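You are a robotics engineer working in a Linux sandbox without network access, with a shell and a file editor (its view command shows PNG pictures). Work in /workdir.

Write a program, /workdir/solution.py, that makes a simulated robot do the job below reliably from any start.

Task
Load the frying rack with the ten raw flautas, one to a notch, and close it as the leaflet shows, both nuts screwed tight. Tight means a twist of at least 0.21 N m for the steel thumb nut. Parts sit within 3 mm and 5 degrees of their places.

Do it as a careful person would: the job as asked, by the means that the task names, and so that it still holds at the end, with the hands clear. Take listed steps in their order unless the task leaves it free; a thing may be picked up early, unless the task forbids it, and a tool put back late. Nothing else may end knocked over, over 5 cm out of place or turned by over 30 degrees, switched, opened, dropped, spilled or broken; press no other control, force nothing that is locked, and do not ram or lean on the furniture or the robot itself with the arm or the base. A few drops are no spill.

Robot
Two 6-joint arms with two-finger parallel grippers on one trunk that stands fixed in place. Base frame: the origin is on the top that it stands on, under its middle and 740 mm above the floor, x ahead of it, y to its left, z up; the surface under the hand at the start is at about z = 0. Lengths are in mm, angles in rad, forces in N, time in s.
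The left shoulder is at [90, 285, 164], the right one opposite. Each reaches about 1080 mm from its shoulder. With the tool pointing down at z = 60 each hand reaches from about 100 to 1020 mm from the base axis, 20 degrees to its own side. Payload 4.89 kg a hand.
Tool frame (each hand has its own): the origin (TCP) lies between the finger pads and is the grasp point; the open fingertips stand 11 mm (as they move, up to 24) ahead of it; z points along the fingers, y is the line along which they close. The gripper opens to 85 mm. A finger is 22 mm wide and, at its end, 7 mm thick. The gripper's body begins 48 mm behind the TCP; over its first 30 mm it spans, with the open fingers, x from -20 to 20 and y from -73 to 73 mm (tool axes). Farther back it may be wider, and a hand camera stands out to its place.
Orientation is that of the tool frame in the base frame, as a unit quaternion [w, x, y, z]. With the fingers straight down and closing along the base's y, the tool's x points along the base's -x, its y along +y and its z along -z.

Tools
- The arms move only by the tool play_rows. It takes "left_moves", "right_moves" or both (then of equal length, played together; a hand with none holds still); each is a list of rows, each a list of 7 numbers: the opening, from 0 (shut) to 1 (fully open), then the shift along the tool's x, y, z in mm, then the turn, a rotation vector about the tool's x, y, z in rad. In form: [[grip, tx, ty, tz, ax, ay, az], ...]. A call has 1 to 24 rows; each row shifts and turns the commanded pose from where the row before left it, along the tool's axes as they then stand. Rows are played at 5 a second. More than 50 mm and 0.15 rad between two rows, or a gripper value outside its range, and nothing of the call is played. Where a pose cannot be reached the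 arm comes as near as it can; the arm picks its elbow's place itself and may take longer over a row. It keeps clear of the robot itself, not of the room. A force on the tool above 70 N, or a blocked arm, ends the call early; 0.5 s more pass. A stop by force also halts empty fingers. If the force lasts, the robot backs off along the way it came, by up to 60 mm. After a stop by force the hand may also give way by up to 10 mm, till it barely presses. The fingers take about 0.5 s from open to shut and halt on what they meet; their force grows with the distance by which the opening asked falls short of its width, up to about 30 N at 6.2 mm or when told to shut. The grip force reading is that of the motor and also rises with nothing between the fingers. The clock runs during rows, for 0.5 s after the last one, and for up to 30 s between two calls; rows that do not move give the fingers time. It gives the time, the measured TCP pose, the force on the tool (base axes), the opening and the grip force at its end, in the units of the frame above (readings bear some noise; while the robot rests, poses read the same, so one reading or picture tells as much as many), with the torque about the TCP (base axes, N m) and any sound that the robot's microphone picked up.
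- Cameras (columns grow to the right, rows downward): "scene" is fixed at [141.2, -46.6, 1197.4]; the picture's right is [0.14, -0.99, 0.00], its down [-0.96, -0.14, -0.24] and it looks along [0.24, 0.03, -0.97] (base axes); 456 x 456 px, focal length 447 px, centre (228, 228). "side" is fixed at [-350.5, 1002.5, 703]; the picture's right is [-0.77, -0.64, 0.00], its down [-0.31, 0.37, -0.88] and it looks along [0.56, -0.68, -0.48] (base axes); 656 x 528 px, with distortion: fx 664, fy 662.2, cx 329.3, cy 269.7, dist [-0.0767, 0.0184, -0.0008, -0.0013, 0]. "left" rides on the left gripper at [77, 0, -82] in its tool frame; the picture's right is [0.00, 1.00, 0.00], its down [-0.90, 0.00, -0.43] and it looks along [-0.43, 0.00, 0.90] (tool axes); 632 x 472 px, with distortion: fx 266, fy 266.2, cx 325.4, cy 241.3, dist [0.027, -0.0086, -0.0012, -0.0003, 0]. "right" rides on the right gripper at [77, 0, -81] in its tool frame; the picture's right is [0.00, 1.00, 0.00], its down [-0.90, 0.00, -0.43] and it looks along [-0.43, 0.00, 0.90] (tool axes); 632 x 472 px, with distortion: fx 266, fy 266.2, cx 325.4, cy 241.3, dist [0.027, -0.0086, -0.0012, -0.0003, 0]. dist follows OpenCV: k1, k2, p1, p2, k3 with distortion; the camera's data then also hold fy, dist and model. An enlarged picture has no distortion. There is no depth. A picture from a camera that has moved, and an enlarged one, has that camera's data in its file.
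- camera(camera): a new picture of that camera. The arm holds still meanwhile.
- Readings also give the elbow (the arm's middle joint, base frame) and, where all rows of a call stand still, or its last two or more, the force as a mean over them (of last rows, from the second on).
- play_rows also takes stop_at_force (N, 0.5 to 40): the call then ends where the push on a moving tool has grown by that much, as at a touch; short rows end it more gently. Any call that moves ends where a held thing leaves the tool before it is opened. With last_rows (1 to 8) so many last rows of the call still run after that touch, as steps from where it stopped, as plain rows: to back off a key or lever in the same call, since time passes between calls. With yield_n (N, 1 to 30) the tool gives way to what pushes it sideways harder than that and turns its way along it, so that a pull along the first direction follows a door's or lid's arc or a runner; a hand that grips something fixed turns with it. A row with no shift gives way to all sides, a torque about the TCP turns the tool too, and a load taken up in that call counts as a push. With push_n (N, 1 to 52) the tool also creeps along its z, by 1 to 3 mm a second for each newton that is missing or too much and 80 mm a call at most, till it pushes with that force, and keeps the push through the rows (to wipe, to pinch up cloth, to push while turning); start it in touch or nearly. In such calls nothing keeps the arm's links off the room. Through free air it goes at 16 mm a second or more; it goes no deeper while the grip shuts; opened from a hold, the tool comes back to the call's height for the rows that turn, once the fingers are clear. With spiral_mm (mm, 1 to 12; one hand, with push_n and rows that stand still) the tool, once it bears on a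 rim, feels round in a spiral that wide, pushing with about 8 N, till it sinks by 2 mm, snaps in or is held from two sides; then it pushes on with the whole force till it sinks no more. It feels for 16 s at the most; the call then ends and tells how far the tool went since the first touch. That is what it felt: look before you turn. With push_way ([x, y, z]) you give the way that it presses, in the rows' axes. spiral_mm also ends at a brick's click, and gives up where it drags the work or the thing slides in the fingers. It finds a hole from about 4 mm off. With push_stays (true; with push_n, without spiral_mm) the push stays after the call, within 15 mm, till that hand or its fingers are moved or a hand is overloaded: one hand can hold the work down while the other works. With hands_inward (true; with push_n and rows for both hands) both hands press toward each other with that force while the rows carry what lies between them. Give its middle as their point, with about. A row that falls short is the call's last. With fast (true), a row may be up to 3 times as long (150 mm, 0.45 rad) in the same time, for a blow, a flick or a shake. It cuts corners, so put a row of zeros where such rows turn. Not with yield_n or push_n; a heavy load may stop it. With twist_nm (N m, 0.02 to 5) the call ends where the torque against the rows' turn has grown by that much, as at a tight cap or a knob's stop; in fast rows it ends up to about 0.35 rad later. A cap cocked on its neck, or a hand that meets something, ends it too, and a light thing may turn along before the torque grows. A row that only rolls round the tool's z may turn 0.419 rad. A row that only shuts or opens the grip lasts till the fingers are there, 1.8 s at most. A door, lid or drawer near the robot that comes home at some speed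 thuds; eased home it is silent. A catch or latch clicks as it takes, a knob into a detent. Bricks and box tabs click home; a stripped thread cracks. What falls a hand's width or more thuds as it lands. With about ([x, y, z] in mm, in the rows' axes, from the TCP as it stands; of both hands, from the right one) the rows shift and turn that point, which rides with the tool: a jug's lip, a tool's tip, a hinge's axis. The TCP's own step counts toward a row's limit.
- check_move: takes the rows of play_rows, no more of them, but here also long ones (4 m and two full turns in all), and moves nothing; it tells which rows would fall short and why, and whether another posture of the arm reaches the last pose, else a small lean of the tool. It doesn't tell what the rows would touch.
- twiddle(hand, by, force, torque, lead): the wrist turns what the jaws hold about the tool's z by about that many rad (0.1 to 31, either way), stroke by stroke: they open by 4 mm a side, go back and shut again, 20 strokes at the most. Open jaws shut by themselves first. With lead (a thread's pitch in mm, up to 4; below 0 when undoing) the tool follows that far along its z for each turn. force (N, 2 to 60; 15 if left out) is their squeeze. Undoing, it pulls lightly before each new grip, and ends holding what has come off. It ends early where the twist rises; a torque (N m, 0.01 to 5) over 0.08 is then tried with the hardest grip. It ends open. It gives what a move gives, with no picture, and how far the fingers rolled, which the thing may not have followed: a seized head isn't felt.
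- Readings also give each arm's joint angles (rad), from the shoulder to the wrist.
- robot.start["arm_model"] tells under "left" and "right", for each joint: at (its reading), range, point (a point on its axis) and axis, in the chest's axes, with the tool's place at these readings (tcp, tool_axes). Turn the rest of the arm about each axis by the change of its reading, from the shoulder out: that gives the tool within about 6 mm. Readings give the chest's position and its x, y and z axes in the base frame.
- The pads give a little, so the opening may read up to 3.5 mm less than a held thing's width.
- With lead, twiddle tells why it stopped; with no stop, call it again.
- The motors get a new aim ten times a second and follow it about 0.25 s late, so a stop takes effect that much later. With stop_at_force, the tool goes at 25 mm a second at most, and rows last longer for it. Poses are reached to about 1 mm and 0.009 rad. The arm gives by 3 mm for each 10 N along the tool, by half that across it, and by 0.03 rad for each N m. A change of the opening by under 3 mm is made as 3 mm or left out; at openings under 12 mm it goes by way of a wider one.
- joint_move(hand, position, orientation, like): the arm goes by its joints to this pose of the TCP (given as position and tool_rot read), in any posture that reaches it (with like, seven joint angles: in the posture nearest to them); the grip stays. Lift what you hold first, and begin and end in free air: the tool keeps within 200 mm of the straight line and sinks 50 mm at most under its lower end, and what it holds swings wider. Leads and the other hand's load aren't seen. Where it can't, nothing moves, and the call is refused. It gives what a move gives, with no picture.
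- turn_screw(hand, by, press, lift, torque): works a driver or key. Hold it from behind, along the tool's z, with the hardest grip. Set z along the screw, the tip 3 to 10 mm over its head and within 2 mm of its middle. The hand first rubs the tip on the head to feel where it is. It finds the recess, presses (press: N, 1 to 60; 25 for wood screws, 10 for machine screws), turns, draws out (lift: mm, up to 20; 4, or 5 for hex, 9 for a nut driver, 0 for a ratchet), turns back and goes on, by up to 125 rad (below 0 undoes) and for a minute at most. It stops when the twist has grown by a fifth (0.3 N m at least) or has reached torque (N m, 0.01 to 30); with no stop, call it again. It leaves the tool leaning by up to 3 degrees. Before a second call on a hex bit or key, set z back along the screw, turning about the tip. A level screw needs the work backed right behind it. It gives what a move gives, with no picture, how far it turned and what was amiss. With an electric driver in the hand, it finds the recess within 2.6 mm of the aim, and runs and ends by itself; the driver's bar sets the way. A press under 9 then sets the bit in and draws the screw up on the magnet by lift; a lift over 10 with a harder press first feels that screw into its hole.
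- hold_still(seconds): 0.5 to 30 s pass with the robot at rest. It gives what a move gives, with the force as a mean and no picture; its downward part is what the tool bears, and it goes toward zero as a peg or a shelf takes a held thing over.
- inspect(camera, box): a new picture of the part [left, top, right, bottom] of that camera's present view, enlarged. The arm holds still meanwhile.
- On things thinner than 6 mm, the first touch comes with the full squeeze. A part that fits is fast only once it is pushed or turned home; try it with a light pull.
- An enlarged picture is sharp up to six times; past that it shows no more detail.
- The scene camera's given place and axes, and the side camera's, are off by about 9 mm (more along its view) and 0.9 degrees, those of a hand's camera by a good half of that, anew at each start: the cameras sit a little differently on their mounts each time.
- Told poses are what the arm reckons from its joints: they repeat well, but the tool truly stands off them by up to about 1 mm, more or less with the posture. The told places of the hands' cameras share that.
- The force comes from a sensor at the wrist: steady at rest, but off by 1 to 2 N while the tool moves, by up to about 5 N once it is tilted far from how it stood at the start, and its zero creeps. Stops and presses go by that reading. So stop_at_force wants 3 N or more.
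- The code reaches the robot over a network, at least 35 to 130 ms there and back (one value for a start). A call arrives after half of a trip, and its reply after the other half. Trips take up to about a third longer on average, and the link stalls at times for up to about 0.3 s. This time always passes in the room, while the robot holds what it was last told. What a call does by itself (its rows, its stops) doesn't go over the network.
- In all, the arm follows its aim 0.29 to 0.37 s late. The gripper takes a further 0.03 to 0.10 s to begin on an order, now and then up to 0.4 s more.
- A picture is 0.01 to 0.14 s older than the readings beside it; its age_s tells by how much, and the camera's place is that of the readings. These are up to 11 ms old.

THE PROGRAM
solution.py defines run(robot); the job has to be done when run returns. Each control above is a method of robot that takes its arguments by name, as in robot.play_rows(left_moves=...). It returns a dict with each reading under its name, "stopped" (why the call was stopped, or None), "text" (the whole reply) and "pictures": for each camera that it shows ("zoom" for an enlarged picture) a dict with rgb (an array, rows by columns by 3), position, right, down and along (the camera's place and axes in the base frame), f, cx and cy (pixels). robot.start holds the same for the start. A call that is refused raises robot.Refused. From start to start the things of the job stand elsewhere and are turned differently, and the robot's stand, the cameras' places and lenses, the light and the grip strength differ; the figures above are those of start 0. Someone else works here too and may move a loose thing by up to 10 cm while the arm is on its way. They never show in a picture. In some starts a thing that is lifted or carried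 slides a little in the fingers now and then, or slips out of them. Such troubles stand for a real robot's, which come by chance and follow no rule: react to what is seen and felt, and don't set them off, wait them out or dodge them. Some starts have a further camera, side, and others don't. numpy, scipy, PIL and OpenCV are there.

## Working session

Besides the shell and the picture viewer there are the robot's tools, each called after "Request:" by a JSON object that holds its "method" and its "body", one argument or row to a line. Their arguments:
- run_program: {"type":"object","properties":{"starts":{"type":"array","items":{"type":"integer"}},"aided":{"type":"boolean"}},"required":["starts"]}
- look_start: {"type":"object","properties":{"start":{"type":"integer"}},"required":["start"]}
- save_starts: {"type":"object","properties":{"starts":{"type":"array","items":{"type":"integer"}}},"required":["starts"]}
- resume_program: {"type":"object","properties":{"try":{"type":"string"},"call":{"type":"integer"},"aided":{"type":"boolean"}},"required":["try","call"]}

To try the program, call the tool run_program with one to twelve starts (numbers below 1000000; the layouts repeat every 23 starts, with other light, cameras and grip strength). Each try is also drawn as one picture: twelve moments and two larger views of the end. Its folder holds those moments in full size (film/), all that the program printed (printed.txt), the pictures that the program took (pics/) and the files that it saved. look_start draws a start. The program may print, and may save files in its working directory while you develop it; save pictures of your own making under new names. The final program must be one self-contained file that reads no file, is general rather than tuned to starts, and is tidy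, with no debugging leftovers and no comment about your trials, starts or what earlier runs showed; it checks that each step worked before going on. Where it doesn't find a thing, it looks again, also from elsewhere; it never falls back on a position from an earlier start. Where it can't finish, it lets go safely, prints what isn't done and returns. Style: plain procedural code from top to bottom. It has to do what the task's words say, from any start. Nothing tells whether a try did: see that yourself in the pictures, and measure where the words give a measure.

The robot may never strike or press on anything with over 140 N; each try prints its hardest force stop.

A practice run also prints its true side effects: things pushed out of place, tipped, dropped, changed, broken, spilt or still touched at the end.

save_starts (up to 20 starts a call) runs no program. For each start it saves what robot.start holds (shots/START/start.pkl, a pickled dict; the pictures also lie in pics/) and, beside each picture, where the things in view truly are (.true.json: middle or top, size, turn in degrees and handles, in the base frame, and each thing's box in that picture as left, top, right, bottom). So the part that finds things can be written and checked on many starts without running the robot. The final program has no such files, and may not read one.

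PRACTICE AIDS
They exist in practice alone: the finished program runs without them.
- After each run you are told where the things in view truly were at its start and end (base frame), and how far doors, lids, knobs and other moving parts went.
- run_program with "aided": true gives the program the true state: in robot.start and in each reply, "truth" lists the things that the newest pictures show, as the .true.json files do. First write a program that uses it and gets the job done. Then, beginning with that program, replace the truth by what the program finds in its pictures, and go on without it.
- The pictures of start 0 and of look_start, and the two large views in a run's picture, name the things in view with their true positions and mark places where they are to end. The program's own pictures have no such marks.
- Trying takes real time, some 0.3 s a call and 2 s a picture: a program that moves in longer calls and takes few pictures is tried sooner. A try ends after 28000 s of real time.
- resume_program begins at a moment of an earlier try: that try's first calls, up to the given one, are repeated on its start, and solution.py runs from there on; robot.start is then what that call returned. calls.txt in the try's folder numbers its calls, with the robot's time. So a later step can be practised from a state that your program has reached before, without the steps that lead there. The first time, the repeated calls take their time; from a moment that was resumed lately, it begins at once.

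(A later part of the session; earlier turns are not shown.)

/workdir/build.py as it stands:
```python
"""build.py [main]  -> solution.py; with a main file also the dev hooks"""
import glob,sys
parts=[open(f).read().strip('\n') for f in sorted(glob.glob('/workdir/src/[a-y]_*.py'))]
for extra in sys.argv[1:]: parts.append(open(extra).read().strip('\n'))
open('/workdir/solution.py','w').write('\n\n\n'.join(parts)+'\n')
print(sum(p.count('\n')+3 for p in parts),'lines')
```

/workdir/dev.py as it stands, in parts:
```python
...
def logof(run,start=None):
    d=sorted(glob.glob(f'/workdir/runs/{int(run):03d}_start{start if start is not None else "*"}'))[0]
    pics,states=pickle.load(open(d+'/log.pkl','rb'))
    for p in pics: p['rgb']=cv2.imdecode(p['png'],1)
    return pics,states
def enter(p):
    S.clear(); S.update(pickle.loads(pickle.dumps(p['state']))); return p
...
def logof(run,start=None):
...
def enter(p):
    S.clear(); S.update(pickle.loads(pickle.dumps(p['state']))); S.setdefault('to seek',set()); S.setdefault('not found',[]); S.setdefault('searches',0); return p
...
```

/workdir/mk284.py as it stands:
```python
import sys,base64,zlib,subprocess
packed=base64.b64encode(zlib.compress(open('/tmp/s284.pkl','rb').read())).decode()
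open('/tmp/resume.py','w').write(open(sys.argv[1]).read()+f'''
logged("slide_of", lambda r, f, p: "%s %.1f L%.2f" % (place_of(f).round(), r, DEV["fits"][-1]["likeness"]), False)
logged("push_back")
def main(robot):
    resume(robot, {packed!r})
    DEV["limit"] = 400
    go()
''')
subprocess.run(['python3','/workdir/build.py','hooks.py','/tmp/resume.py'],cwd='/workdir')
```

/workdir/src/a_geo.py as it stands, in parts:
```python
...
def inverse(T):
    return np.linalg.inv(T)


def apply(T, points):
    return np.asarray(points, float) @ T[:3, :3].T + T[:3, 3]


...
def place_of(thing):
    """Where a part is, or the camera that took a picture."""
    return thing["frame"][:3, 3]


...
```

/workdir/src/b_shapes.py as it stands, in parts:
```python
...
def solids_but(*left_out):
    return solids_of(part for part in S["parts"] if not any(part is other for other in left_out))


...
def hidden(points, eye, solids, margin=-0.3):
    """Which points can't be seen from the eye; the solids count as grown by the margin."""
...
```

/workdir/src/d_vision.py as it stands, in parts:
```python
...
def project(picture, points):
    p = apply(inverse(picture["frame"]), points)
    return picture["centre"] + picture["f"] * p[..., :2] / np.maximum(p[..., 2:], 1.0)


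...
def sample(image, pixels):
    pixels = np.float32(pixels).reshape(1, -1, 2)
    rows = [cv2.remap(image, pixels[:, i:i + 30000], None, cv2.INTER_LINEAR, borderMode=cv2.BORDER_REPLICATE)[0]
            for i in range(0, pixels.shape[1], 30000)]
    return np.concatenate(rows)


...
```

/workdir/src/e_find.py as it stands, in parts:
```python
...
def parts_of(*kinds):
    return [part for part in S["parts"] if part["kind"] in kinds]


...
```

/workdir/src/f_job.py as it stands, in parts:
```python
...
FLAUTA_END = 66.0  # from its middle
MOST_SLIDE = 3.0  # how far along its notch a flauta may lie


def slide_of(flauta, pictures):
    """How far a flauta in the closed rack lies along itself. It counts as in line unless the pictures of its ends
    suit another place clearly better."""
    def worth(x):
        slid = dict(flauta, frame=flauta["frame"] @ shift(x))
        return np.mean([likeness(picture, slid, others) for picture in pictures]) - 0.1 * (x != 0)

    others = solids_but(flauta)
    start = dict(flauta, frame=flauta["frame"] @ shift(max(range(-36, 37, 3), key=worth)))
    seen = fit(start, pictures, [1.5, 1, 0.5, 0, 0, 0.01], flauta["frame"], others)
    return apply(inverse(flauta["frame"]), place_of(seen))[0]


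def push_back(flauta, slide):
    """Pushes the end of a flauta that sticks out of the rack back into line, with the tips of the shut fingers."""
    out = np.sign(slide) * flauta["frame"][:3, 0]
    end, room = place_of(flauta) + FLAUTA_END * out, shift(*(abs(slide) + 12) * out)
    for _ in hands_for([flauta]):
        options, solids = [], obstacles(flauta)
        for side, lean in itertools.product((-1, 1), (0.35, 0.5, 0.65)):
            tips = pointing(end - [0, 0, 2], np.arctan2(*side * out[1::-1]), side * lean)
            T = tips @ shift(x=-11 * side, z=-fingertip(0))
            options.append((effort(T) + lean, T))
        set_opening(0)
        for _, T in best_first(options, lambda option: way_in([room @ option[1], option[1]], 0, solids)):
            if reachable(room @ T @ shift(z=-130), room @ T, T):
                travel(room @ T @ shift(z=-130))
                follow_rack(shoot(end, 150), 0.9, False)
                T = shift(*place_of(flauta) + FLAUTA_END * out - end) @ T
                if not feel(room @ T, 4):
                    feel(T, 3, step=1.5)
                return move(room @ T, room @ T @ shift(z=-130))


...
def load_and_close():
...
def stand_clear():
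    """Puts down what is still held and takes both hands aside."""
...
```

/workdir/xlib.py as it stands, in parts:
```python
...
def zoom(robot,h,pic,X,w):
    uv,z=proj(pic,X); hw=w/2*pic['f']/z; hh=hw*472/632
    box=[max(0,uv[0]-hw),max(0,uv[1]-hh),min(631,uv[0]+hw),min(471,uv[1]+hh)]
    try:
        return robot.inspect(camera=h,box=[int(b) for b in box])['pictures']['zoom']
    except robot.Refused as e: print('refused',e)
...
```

```bash
cd /workdir && python3 - <<'EOF'
p='src/f_job.py'; s=open(p).read()
old=s[s.index('def slide_of(flauta, pictures):'):s.index('def push_back(flauta, slide):')]
new='''def filling_shown(picture, flauta, slides):
    """For each slide of a flauta along itself, the share of its nearer end that shows the red of the filling."""
    side = np.sign(apply(inverse(flauta["frame"]), place_of(picture))[0])
    face = [[side * (FLAUTA_END + 1.5), y, z] for y, z in itertools.product((-5, -2.5, 0, 2.5, 5), (-4, -2, 0, 2, 4))]
    points = apply(flauta["frame"], (np.outer(slides, [1, 0, 0])[:, None] + face).reshape(-1, 3))
    red, green, _ = sample(picture["rgb"], project(picture, points)).astype(float).T
    shows = ~hidden(points, place_of(picture), solids_but(flauta) + picture["hands"], 3.0)
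    return (shows & (red > 1.6 * green + 3)).reshape(len(slides), -1).mean(1)


def slide_of(flauta, pictures):
    """How far a flauta in the closed rack lies along itself. It counts as in line unless its filling shows clearly
    better elsewhere."""
    slides = np.arange(-40.0, 41.0)
    shown = np.mean([filling_shown(picture, flauta, slides) for picture in pictures], 0)
    best = slides[np.argmax(shown + 0.15 * (abs(slides) < 2))]
    return np.average(slides, weights=(shown ** 2 + 1e-6) * (abs(slides - best) < 5))


'''
open(p,'w').write(s.replace(old,new))
EOF
cat > curves2.py <<'EOF'
exec(open('dev.py').read())
pics,_=logof(int(sys.argv[1]),284)
xs=np.arange(-24,25,2.)
for pair in eval(sys.argv[2]):
    enter(pics[pair[1]]); P=[pics[i] for i in pair]
    print('pictures',pair); print(' '*13,' '.join('%3d'%x for x in xs))
    for f in parts_of('flauta'):
        for p in P: print('%6.0f %5.0f  '%(f['seat'][0,3],f['seat'][2,3]),' '.join('%3d'%(100*v) for v in filling_shown(p,f,xs)))
        print('      -> %.1f   (singly %.1f %.1f)'%(slide_of(f,P),slide_of(f,P[:1]),slide_of(f,P[1:])))
EOF
python3 curves2.py 71 "[(0,1),(3,4)]"
python3 - <<'EOF'
import glob,cv2,numpy as np
ims=[]
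for d in sorted(glob.glob('/workdir/runs/06[58]_start*')):
    f=sorted(glob.glob(d+'/pics/*zoom.png'),key=lambda f:int(f.split('/')[-1].split('_')[0]))[-1]
    im=cv2.imread(f).astype(float); m=im[...,2]>1.6*im[...,1]+3; im[m]=(255,0,255)
    im=cv2.resize(np.uint8(im),(316,236)); cv2.putText(im,d[-3:],(4,16),0,.6,(0,255,255),2); ims.append(im)
cv2.imwrite('/workdir/v/red.png',np.vstack([np.hstack(ims[i:i+6]) for i in range(0,24,6)]))
EOF
```

```text
pictures (0, 1)
              -24 -22 -20 -18 -16 -14 -12 -10  -8  -6  -4  -2   0   2   4   6   8  10  12  14  16  18  20  22  24
   -81    26     0   0   0  40  88  60   0   0   0   0   0   0   0   0   0   0   0   0   0   0   0   0   0   0   0
   -81    26     0   0   0   4   4   4   0   0   0   0   0   0   0   0   0   0   0   0   0   0   0   0   0   0   0
      -> -15.7   (singly -15.7 -1.0)
   -40    26     0   0   0   0   0   0   0   0   0   0  44  88  84  24   0   0   0   0   0   0   0   0   0   0   0
   -40    26     0   0   0   0   0   0   0   0   0  20  60  96 100  64   4   0   0   0   0   0   0   0   0   0   0
      -> -1.2   (singly -1.4 -0.9)
     0    26     0   0   0   0   0   0   0   0   0   0  12  80  96  40   0   0   0   0   0   0   0   0   0   0   0
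     0    26     0   0   0   0   0   0   0   0   0   0  40  92 100  84  20   0   0   0   0   0   0   0   0   0   0
      -> -0.5   (singly -0.7 -0.2)
    40    26     0   0   0   0   0   0   0   0   0   0   0  52  96  52   0   0   0   0   0   0   0   0   0   0   0
    40    26     0   0   0   0   0   0   0   0   0   0   8  60  92  96  48   0   0   0   0   0   0   0   0   0   0
      -> 0.4   (singly 0.1 0.8)
    81    26     0   0   0   0   0   0   0   0   0   0   4  68  96  32   0   0   0   0   0   0   0   0   0   0   0
    81    26     0   0   0   0   0   0   0   0   0   0  16  64  96  88  36   0   0   0   0   0   0   0   0   0   0
      -> -0.0   (singly -0.4 0.4)
   -81    64     0   0  12  28   0   0   0   0   0   0   8  68  96  16   0   0   0   0   0   0   0   0   0   0   0
   -81    64     0   0   0   0   0   0   0   0   0   8  52  88 100  60  12   0   0   0   0   0   0   0   0   0   0
      -> -0.7   (singly -0.6 -0.7)
   -40    64     0   0   0   0   0   0   0   0  40  56  44  88  84   0   0   0   0   0   0   0   0   0   0   0   0
   -40    64     0   0   0   0   0   0   0   0   0  20  64  92  92  60   4   0  12  44  40  36  16   0   0   0   0
      -> -1.4   (singly -1.6 -1.1)
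     0    64     0   0   0   0   0   0   0   0  52  84  60  96  96   0   0   0   0   0   0   0   0   0   0   0   0
     0    64     0   0   0   0   0   0   0   0   0  16  60  88 100  60   8   0   8  44  84  80  28   0   0   0   0
      -> -1.5   (singly -2.0 -0.9)
    40    64     0   0   0   0   0   0   0   0   4  44  80  96  60   0   0   0   0   0   0   0   0   0   0   0   0
    40    64     0   0   0   0   0   0   0   0   0  28  72  88  96  44   4   0   0  16  44  60  28   4   0   0   0
      -> -1.9   (singly -2.4 -1.3)
    81    64     0   0   0   0   0   0   0   0   0  20  36  72 100   8   0   0   0   0   0   0   0   0   0   0   0
    81    64     0   0   0   0   0   0   0   0   0   8  32  80 100  72  20   0   0   8  12  16   0   0   0   0   0
      -> -0.7   (singly -1.0 -0.2)
pictures (3, 4)
              -24 -22 -20 -18 -16 -14 -12 -10  -8  -6  -4  -2   0   2   4   6   8  10  12  14  16  18  20  22  24
   -81    26     0   0   0   0   0   0   0   0   0   0  16  72  92  88  28   0   0   0   0   0   0   0   0   0   0
   -81    26     0   0   0   0   0   0   4   4   0   0  12  64  96  96  48   0   0   0   0   0   0   0   0   0   0
      -> 0.6   (singly 0.3 0.8)
   -40    26     0   0   0   0   0   0   0   0   0  12  68 100 100  44   4   0   0   0   0   0   0   0   0   0   0
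   -40    26     0   0   0   0   0   0   0   0   0  12  56  96 100  88  36   0   0   0   0   0   0   0   0   0   0
      -> -0.9   (singly -1.4 -0.4)
     0    26     0   0   0   0   0   0   0   0   0   4  32  84  76  60  20   0   0   0   0   0   0   0   0   0   0
     0    26     0   0   0   0   0   0   0   0   0   0  36  84 100 100  52   0   0   0   0   0   0   0   0   0   0
      -> -0.2   (singly -0.6 0.3)
    40    26     0   0   0   0   0   0   0   0   0   0  12  64  80  68  40   4   0   0   0   0   0   0   0   0   0
    40    26     0   0   0   0   0   0   0   0   0   0   8  56  92 100  64   8   0   0   0   0   0   0   0   0   0
      -> 0.9   (singly 0.5 1.1)
    81    26     0   0   0   0   0   0   0   0   0   0  20  72  96  64  24  24  20   0   0   0   0   0   0   0   0
    81    26     0   0   0   0   0   0   0   0   0   0  12  60  96  92  48   0   0   0   0   0   0   0   0   0   0
      -> 0.4   (singly 0.0 0.7)
   -81    64     0   0   0   0   0  16  24  24   8   0  20  48  52  40  12   0   0   0   0   0   0   0   0   0   0
   -81    64     0   0   0   0   0   0   0   0   0   4  32  88 100  68  20   0   0  16  28  28   8   0   0   0   0
      -> -0.3   (singly -0.4 -0.4)
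   -40    64     0   0   0   8  32  56  44  16   0  12  48  92  88  60   8   0   0   0   0   0   0   0   0   0   0
   -40    64     0   0   0   0   0   0   0   0   0  16  48  92  96  76  20   0   8  40  48  40  28   0   0   0   0
      -> -0.8   (singly -0.9 -0.6)
     0    64     0   0   0   4  36  80  72  32   0   8  40  84  92  56  16   0   0   0   0   0   0   0   0   0   0
     0    64     0   0   0   0   0   0   0   0   0  20  64  92 100  76  20   0   0  32  72  84  60   8   0   0   0
      -> -0.7   (singly -0.7 -0.6)
    40    64     0   0   0   0  12  36  36  16   0  20  60  76  80  44   4   0   0   0   0   0   0   0   0   0   0
    40    64     0   0   0   0   0   0   0   0   0  12  60  92  96  52   4   0   0   8  40  56  36  12   0   0   0
      -> -1.2   (singly -1.4 -1.1)
    81    64     0   0   0   0   0   0   4   8   0   4  44  80 100  52  20   0   0   0   0   0   0   0   0   0   0
    81    64     0   0   0   0   0   0   0   0   0   4  32  76 100  80  32   0   0   4  12  16   0   0   0   0   0
      -> -0.2   (singly -0.5 0.1)
```

View /workdir/v/red.png

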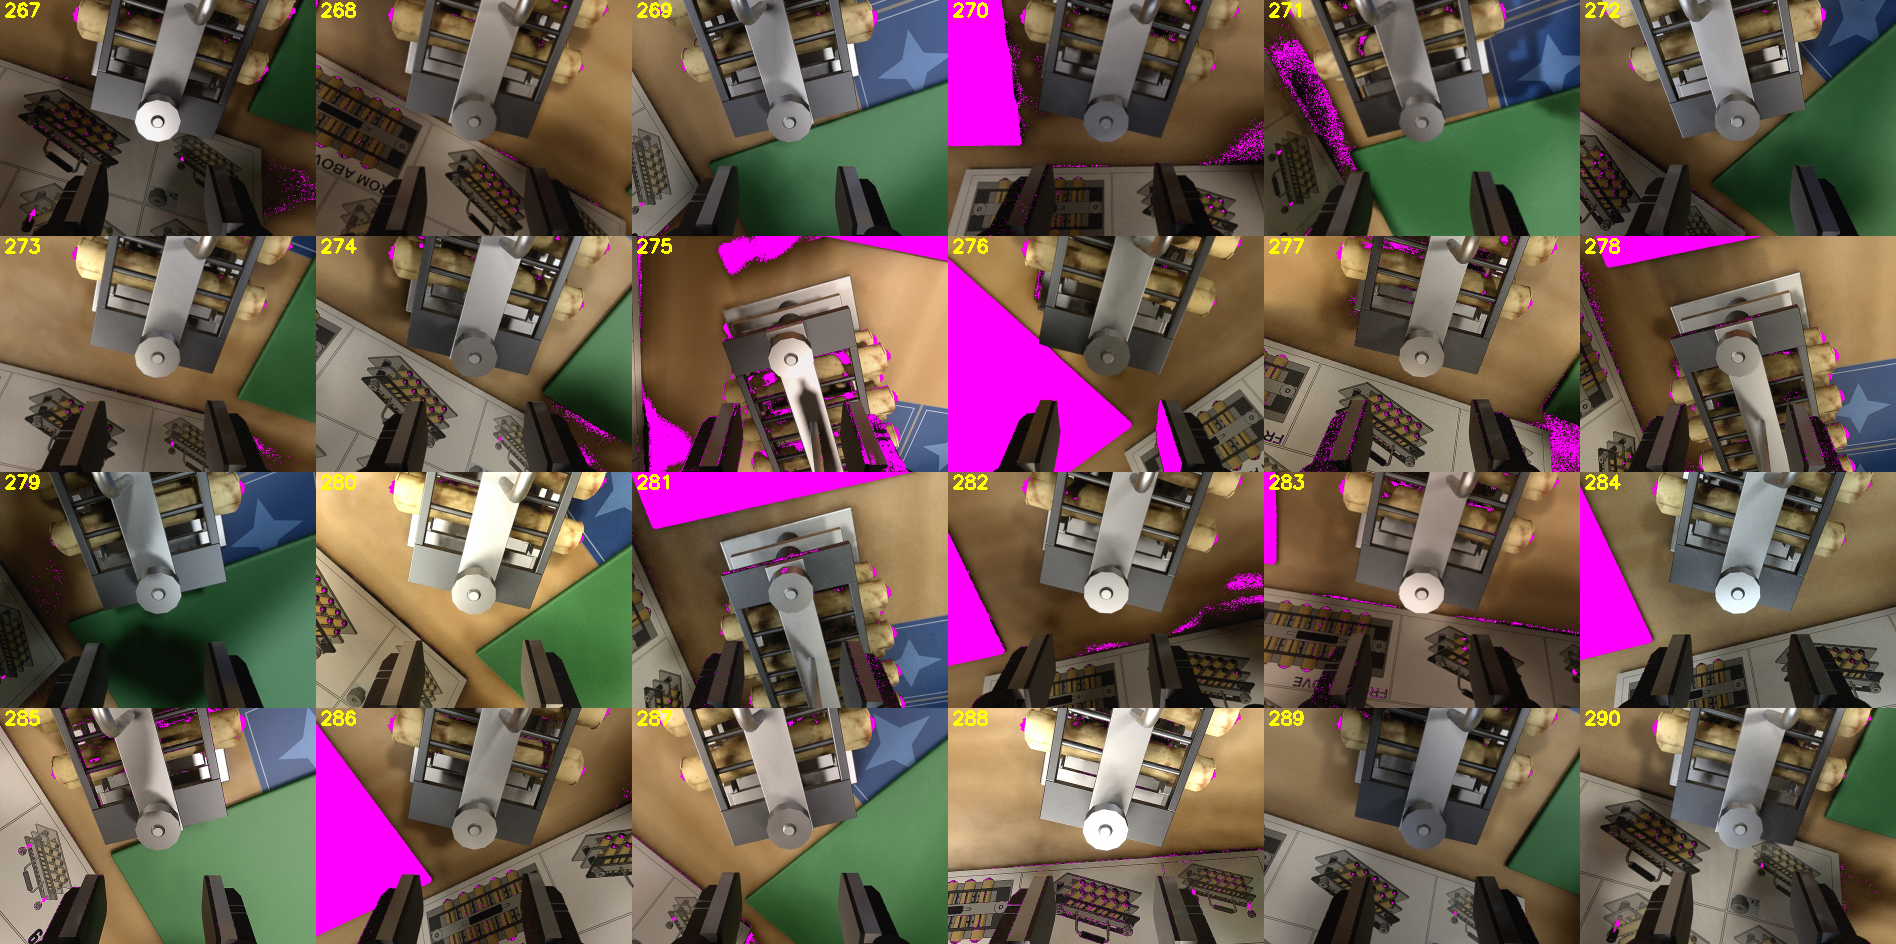

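```bash
cd /workdir && sed -i 's/red > 1.6 \* green + 3/red > 1.8 * green + 3/; s/^MOST_SLIDE = 3.0  # how far along its notch a flauta may lie/MOST_SLIDE = 2.5  # how far along its notch a flauta may seem to lie/' src/f_job.py && cat > /tmp/go284.py <<'EOF'
def go():
    global FLAUTA_END
    F = parts_of("flauta")
    for i, by, side in ((9, 6, 1), (7, 11, -1), (3, 4.5, 1)):
        FLAUTA_END = 66 - by
        push_back(F[i], side * (by + 1))
    FLAUTA_END = 66.0
    try:
        load_and_close()
        print("in line")
    except GiveUp as why:
        print(why)
    stand_clear()
EOF
python3 mk284.py /tmp/go284.py
```

```text
2061 lines
```

Request:
{"method": "resume_program", "body": {
  "try": "068_start284",
  "call": 959
}}

```text
start 284: the program ran to its end; ended at 2042 s after 110 calls; force stops 0; side effects: none; picture: runs/072_start284/film.png
truly, at the start (base frame, mm): rack base middle [323.0, 44.0, 59.0], turned -31.0 degrees; raw flauta middle [294.0, 437.0, 20.0], turned -94.0 degrees; raw flauta middle [290.0, 390.0, 20.0], turned -94.0 degrees; raw flauta middle [287.0, 343.0, 20.0], turned -94.0 degrees; raw flauta middle [283.0, 296.0, 20.0], turned -94.0 degrees; raw flauta middle [280.0, 249.0, 20.0], turned -94.0 degrees; dark spacer middle [294.0, -132.0, 15.0], turned -105.0 degrees; dark spacer middle [244.0, -113.0, 10.0], turned -7.0 degrees; raw flauta middle [443.0, 426.0, 20.0], turned -94.0 degrees; raw flauta middle [440.0, 379.0, 20.0], turned -94.0 degrees; raw flauta middle [437.0, 332.0, 20.0], turned -94.0 degrees; raw flauta middle [433.0, 285.0, 20.0], turned -94.0 degrees; raw flauta middle [430.0, 238.0, 20.0], turned -94.0 degrees; dark spacer middle [157.0, -271.0, 15.0], turned 20.0 degrees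; dark spacer middle [166.0, -369.0, 15.0], turned 178.0 degrees; notched tier middle [315.0, -295.0, 31.0], turned -90.0 degrees
truly, at the end (base frame, mm): rack base middle [323.0, 43.0, 59.0], turned -31.0 degrees; raw flauta middle [358.0, 23.0, 26.0], turned 149.0 degrees; raw flauta middle [394.0, 2.0, 26.0], turned 149.0 degrees; raw flauta middle [323.0, 43.0, 26.0], turned 150.0 degrees; raw flauta middle [288.0, 63.0, 26.0], turned 149.0 degrees; raw flauta middle [252.0, 85.0, 26.0], turned 149.0 degrees; dark spacer middle [218.0, 105.0, 29.0], turned -142.0 degrees; dark spacer middle [428.0, -20.0, 67.0], turned -128.0 degrees; raw flauta middle [323.0, 43.0, 64.0], turned 150.0 degrees; raw flauta middle [359.0, 22.0, 64.0], turned 150.0 degrees; raw flauta middle [393.0, 2.0, 64.0], turned 149.0 degrees; raw flauta middle [289.0, 65.0, 64.0], turned 150.0 degrees; raw flauta middle [253.0, 85.0, 64.0], turned 150.0 degrees; dark spacer middle [428.0, -20.0, 29.0], turned 6.0 degrees; dark spacer middle [218.0, 105.0, 67.0], turned -128.0 degrees; notched tier middle [323.0, 42.0, 54.0], turned -31.0 degrees
Pushing back a flauta that lies 14 mm out of line.
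Pushing back a flauta that lies 11 mm out of line.
Pushing back a flauta that lies 6 mm out of line.
Pushing back a flauta that lies 5 mm out of line.
in line
```

```bash
cd /workdir; d=$(ls -d runs/*_start284 | tail -1); echo $d; cut -c1-150 $d/log.txt | grep -v -E "END|travel|look_at|set_opening"; python3 build.py; cp solution.py clean_v4.py; diff clean_v3.py clean_v4.py; awk 'length>120' solution.py
```

```text
runs/072_start284
[0 t=1830 w=0]  push_back flauta[254.2  86.3  64. ] yaw-120.8 z[0. 0. 1.] L0.00 7
[7 t=1840 w=13]    follow_rack -> pic0 base[322.7  42.    0.6] yaw149. L0.73
[9 t=1849 w=21]    feel -> False at [202.6   0.2  80.7] F[-0.4  0.4 -0.1] M[-0.06 -0.08 -0.01] w0.0 g32.5 err[-0.45  0.79 -0.17]
[10 t=1852 w=28]    feel -> False at [212.3  17.3  80.5] F[-0.4  0.1 -0.4] M[-0.03 -0.08 -0.01] w0.0 g32.8 err[-0.47  1.56 -0.37]
[11 t=1854 w=30]  push_back flauta[322.7  42.   64.1] yaw-120.6 z[0. 0. 1.] L0.00 -12
[17 t=1862 w=42]    follow_rack -> pic1 base[322.9  42.7   0.2] yaw149. L0.73
[19 t=1871 w=50]    feel -> False at [372.9 126.4  80.3] F[-0.4  0.3  0.6] M[-0.02 -0.06  0.04] w0.0 g33.0 err[ 0.3  -0.24 -0.22]
[20 t=1875 w=60]    feel -> False at [360.5 105.6  80.6] F[0.  0.4 0.7] M[-0.02 -0.02  0.02] w0.0 g33.0 err[ 0.13 -0.39  0.08]
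[21 t=1877 w=62]  push_back flauta[288.1  63.4  25.7] yaw-120.8 z[0. 0. 1.] L0.00 5.50
[28 t=1886 w=76]    follow_rack -> pic2 base[322.5  42.2   0.4] yaw149. L0.75
[30 t=1895 w=83]    feel -> False at [236.7 -22.9  39.8] F[-0.7  0.2 -0.2] M[-0.03 -0.11 -0.05] w0.0 g32.6 err[0.29 0.27 0.16]
[31 t=1898 w=89]    feel -> False at [245.8  -7.5  39.1] F[-0.7 -0.1 -0.6] M[ 0.02 -0.13 -0.04] w0.0 g32.9 err[ 0.44  0.63 -0.54]
[32 t=1900 w=91]  ==== FILL flauta None
[36 t=1904 w=99]  follow_rack -> pic3 base[323.   42.3   0.5] yaw149. L0.76
[40 t=1908 w=107]  follow_rack -> pic4 base[323.   42.3  -0.4] yaw149. L0.77
[40 t=1908 w=107]  slide_of -> [393.   1.  25.] -14.4 L0.56
[40 t=1908 w=107]  slide_of -> [358.  22.  25.] -0.9 L0.56
[40 t=1908 w=107]  slide_of -> [323.  42.  25.] -0.9 L0.56
[40 t=1908 w=107]  slide_of -> [288.  63.  25.] -4.4 L0.56
[40 t=1908 w=107]  slide_of -> [253.  84.  25.] -0.0 L0.56
[40 t=1908 w=107]  slide_of -> [393.   1.  63.] -0.1 L0.56
[40 t=1908 w=107]  slide_of -> [358.  22.  63.] -0.9 L0.56
[40 t=1908 w=107]  slide_of -> [323.  42.  63.] 11.6 L0.56
[40 t=1908 w=108]  slide_of -> [288.  63.  63.] -1.5 L0.56
[40 t=1908 w=108]  slide_of -> [253.  84.  63.] -5.7 L0.56
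[40 t=1908 w=108]  push_back flauta[392.7   1.1  25.1] yaw-120.6 z[0. 0. 1.] L0.00 -14.45
[45 t=1918 w=120]    follow_rack -> pic5 base[322.9  42.6  -0.3] yaw149. L0.75
[47 t=1926 w=129]    feel -> False at [450.3  99.7  39.5] F[-0.2  0.3  0.9] M[ 0.01 -0.05  0.04] w0.0 g32.8 err[0.06 0.89 0.52]
[48 t=1931 w=139]    feel -> False at [437.2  77.5  39.7] F[0.4 0.5 0.3] M[-0.05  0.03  0.  ] w0.0 g32.4 err[0.42 1.46 0.72]
[49 t=1933 w=142]  ==== FILL flauta None
[53 t=1937 w=149]  follow_rack -> pic6 base[323.2  42.2   0.6] yaw149. L0.74
[57 t=1941 w=156]  follow_rack -> pic7 base[322.8  42.2  -0.4] yaw149. L0.77
[57 t=1941 w=156]  slide_of -> [393.   1.  25.] -1.4 L0.57
[57 t=1941 w=157]  slide_of -> [358.  22.  25.] -0.9 L0.57
[57 t=1941 w=157]  slide_of -> [323.  42.  25.] -1.2 L0.57
[57 t=1941 w=157]  slide_of -> [288.  63.  25.] -4.7 L0.57
[57 t=1941 w=157]  slide_of -> [253.  83.  25.] 0.0 L0.57
[57 t=1941 w=157]  slide_of -> [393.   1.  63.] -0.3 L0.57
[57 t=1941 w=157]  slide_of -> [358.  22.  63.] -0.9 L0.57
[57 t=1941 w=157]  slide_of -> [323.  42.  63.] 11.4 L0.57
[57 t=1941 w=157]  slide_of -> [288.  63.  63.] -1.6 L0.57
[57 t=1941 w=157]  slide_of -> [253.  83.  63.] -5.8 L0.57
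[57 t=1941 w=157]  push_back flauta[322.8  42.2  63.1] yaw-120.6 z[0. 0. 1.] L0.00 11.45
[62 t=1948 w=167]    follow_rack -> pic8 base[322.5  42.4   0.3] yaw149. L0.75
[64 t=1957 w=175]    feel -> False at [268.4 -50.5  80. ] F[-0.8  0.2 -0.2] M[-0.03 -0.11 -0.04] w0.0 g33.3 err[ 0.9   0.05 -0.61]
[65 t=1961 w=187]    feel -> False at [280.3 -30.   79.8] F[-0.4  0.2 -0.6] M[-0.04 -0.08 -0.03] w0.0 g33.0 err[ 0.87  0.37 -0.81]
[66 t=1962 w=189]  ==== FILL flauta None
[70 t=1966 w=195]  follow_rack -> pic9 base[322.4  42.5   0. ] yaw149. L0.76
[74 t=1970 w=203]  follow_rack -> pic10 base[322.5  42.1  -0. ] yaw149. L0.76
[74 t=1970 w=203]  slide_of -> [392.   1.  25.] -1.5 L0.54
[74 t=1970 w=203]  slide_of -> [357.  22.  25.] -1.2 L0.54
[74 t=1970 w=203]  slide_of -> [322.  42.  25.] -0.8 L0.54
[74 t=1970 w=203]  slide_of -> [288.  63.  25.] -4.9 L0.54
[74 t=1970 w=203]  slide_of -> [253.  83.  25.] -0.5 L0.54
[74 t=1970 w=203]  slide_of -> [392.   1.  63.] -0.6 L0.54
[74 t=1970 w=203]  slide_of -> [357.  22.  63.] -1.1 L0.54
[74 t=1970 w=203]  slide_of -> [322.  42.  63.] -0.6 L0.54
[74 t=1970 w=203]  slide_of -> [288.  63.  63.] -1.9 L0.54
[74 t=1970 w=203]  slide_of -> [253.  83.  63.] -6.2 L0.54
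[74 t=1970 w=203]  push_back flauta[252.8  83.3  63.5] yaw-120.6 z[0. 0. 1.] L0.00 -6.21
[79 t=1979 w=215]    follow_rack -> pic11 base[322.9  42.5   0.5] yaw149. L0.71
[81 t=1988 w=224]    feel -> False at [305.7 171.7  80.1] F[0.  0.6 0.8] M[-0.04 -0.02  0.03] w0.0 g32.5 err[ 0.11 -0.79 -0.65]
[82 t=1991 w=231]    feel -> False at [296.5 156.8  79.9] F[-0.1  0.4  0.5] M[-0.03 -0.01  0.01] w0.0 g32.2 err[ 0.18 -0.01 -0.85]
[83 t=1993 w=233]  ==== FILL flauta None
[87 t=1997 w=240]  follow_rack -> pic12 base[322.3  42.4  -0.1] yaw149. L0.75
[91 t=2002 w=249]  follow_rack -> pic13 base[322.9  42.3  -0.3] yaw149. L0.77
[91 t=2002 w=249]  slide_of -> [393.   1.  25.] -1.2 L0.57
[91 t=2002 w=250]  slide_of -> [358.  22.  25.] -1.1 L0.57
[91 t=2002 w=250]  slide_of -> [323.  42.  25.] -0.4 L0.57
[91 t=2002 w=250]  slide_of -> [288.  63.  25.] -4.7 L0.57
[91 t=2002 w=250]  slide_of -> [253.  84.  25.] 0.1 L0.57
[91 t=2002 w=250]  slide_of -> [393.   1.  63.] -0.4 L0.57
[91 t=2002 w=250]  slide_of -> [358.  22.  63.] -0.9 L0.57
[91 t=2002 w=250]  slide_of -> [323.  42.  63.] -0.3 L0.57
[91 t=2002 w=250]  slide_of -> [288.  63.  63.] -1.5 L0.57
[91 t=2002 w=250]  slide_of -> [253.  84.  63.] 0.1 L0.57
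[91 t=2002 w=250]  push_back flauta[288.   62.9  25.2] yaw-120.6 z[0. 0. 1.] L0.00 -4.72
[96 t=2012 w=264]    follow_rack -> pic14 base[322.9  42.6  -0. ] yaw149. L0.75
[98 t=2021 w=275]    feel -> False at [341.  151.3  38.6] F[-0.3  0.4  0.9] M[-0.01 -0.05  0.05] w0.0 g33.0 err[ 0.03 -1.37 -0.64]
[99 t=2024 w=282]    feel -> False at [332.5 137.7  38.3] F[-0.1  0.5  0.9] M[-0.01 -0.03  0.04] w0.0 g32.5 err[ 0.04 -0.58 -0.94]
[100 t=2026 w=284]  ==== FILL flauta None
[104 t=2030 w=293]  follow_rack -> pic15 base[323.   42.4   0.5] yaw149. L0.76
[108 t=2035 w=300]  follow_rack -> pic16 base[322.8  42.1  -0.4] yaw149. L0.77
[108 t=2035 w=300]  slide_of -> [393.   1.  25.] -1.4 L0.57
[108 t=2035 w=300]  slide_of -> [358.  21.  25.] -1.1 L0.57
[108 t=2035 w=300]  slide_of -> [323.  42.  25.] -0.6 L0.57
[108 t=2035 w=301]  slide_of -> [288.  63.  25.] 0.0 L0.57
[108 t=2035 w=301]  slide_of -> [253.  83.  25.] -0.1 L0.57
[108 t=2035 w=301]  slide_of -> [393.   1.  63.] -0.4 L0.57
[108 t=2035 w=301]  slide_of -> [358.  21.  63.] -1.0 L0.57
[108 t=2035 w=301]  slide_of -> [323.  42.  63.] -0.4 L0.57
[108 t=2035 w=301]  slide_of -> [288.  63.  63.] -1.6 L0.57
[108 t=2035 w=301]  slide_of -> [253.  83.  63.] 0.0 L0.57
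[108 t=2035 w=301]  back_off
1940 lines
864,865c864,866
< def look_at(target, away, margin, twist=0.0):
<     """A picture of a point, from above or as nearly so as the arm allows; None if it allows none."""
---
> def look_at(target, away, margin, twist=0.0, slant=(0, 0, 0)):
>     """A picture of a point, from above or as nearly so as the arm allows; None if it allows none. The rotation vector
>     slant swings the camera round the point."""
870c871,872
<         if go_if_clear(viewing(target, away, outward + twist + yaw, pitch + 0.3 * abs(twist))):
---
>         above = viewing(target, away, outward + twist + yaw, pitch + 0.3 * abs(twist))
>         if go_if_clear(nudged(above, shift(*target), [0, 0, 0, *slant])):
1726a1729,1794
> # ---------------------------------------------------------------- the last look
> FLAUTA_END = 66.0  # from its middle
> MOST_SLIDE = 2.5  # how far along its notch a flauta may seem to lie
> 
> 
> def filling_shown(picture, flauta, slides):
>     """For each slide of a flauta along itself, the share of its nearer end that shows the red of the filling."""
>     side = np.sign(apply(inverse(flauta["frame"]), place_of(picture))[0])
>     face = [[side * (FLAUTA_END + 1.5), y, z] for y, z in itertools.product((-5, -2.5, 0, 2.5, 5), (-4, -2, 0, 2, 4))]
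>     points = apply(flauta["frame"], (np.outer(slides, [1, 0, 0])[:, None] + face).reshape(-1, 3))
>     red, green, _ = sample(picture["rgb"], project(picture, points)).astype(float).T
>     shows = ~hidden(points, place_of(picture), solids_but(flauta) + picture["hands"], 3.0)
>     return (shows & (red > 1.8 * green + 3)).reshape(len(slides), -1).mean(1)
> 
> 
> def slide_of(flauta, pictures):
>     """How far a flauta in the closed rack lies along itself. It counts as in line unless its filling shows clearly
>     better elsewhere."""
>     slides = np.arange(-40.0, 41.0)
>     shown = np.mean([filling_shown(picture, flauta, slides) for picture in pictures], 0)
>     best = slides[np.argmax(shown + 0.15 * (abs(slides) < 2))]
>     return np.average(slides, weights=(shown ** 2 + 1e-6) * (abs(slides - best) < 5))
> 
> 
> def push_back(flauta, slide):
>     """Pushes the end of a flauta that sticks out of the rack back into line, with the tips of the shut fingers."""
>     out = np.sign(slide) * flauta["frame"][:3, 0]
>     end, room = place_of(flauta) + FLAUTA_END * out, shift(*(abs(slide) + 12) * out)
>     for _ in hands_for([flauta]):
>         options, solids = [], obstacles(flauta)
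>         for side, lean in itertools.product((-1, 1), (0.35, 0.5, 0.65)):
>             tips = pointing(end - [0, 0, 2], np.arctan2(*side * out[1::-1]), side * lean)
>             T = tips @ shift(x=-11 * side, z=-fingertip(0))
>             options.append((effort(T) + lean, T))
>         set_opening(0)
>         for _, T in best_first(options, lambda option: way_in([room @ option[1], option[1]], 0, solids)):
>             if reachable(room @ T @ shift(z=-130), room @ T, T):
>                 travel(room @ T @ shift(z=-130))
>                 follow_rack(shoot(end, 150), 0.9, False)
>                 T = shift(*place_of(flauta) + FLAUTA_END * out - end) @ T
>                 if not feel(room @ T, 4):
>                     feel(T, 3, step=1.5)
>                 return move(room @ T, room @ T @ shift(z=-130))
> 
> 
> def line_up():
>     """Looks at the flautas from both sides of the closed rack: a falling part may have knocked one along its notch."""
>     pictures = []
>     for side in (-1, 1):
>         ends = apply(S["rack"]["frame"], [0, side * FLAUTA_END, 40])
>         picture = look_at(ends, 290, 125, slant=-0.35 * side * S["rack"]["frame"][:3, 0])
>         if picture:
>             follow_rack(picture, 1.5, False)
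>             pictures.append(picture)
>     if not pictures:
>         raise GiveUp("the ends of the flautas can't be looked at")
>     slide, flauta = max(((slide_of(part, pictures), part) for part in parts_of("flauta")), key=lambda s: abs(s[0]))
>     S["in line"] = abs(slide) < MOST_SLIDE
>     if not S["in line"]:
>         flauta["pushes"] = flauta.get("pushes", 0) + 1
>         if flauta["pushes"] > 3:
>             raise GiveUp("a flauta lies %.0f mm out of line" % abs(slide))
>         print("Pushing back a flauta that lies %.0f mm out of line." % abs(slide))
>         push_back(flauta, slide)
> 
> 
1742a1811
>     """The steps of the leaflet that aren't done; after them one without a seat, to see that the flautas are in line."""
1744c1813,1814
<     return [(kind, seat) for kind, seat in leaflet() if not any(norm(seat[:3, 3] - place) < 1 for place in done)]
---
>     left = [(kind, seat) for kind, seat in leaflet() if not any(norm(seat[:3, 3] - place) < 1 for place in done)]
>     return left if left or S["in line"] else [("flauta", None)]
1757a1828,1829
>     if seat is None:
>         return line_up()
1804c1876
<     S.update(lens={hand: start["pictures"][hand] for hand in SIDE}, random=np.random.default_rng(0))
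---
>     S.update({"in line": False}, lens={hand: start["pictures"][hand] for hand in SIDE}, random=np.random.default_rng(0))
```

```bash
cd /workdir && python3 build.py && cmp solution.py clean_v4.py && echo same && wc -l solution.py && python3 -c "import ast;ast.parse(open('solution.py').read())"
```

```text
1940 lines
same
1938 solution.py
```

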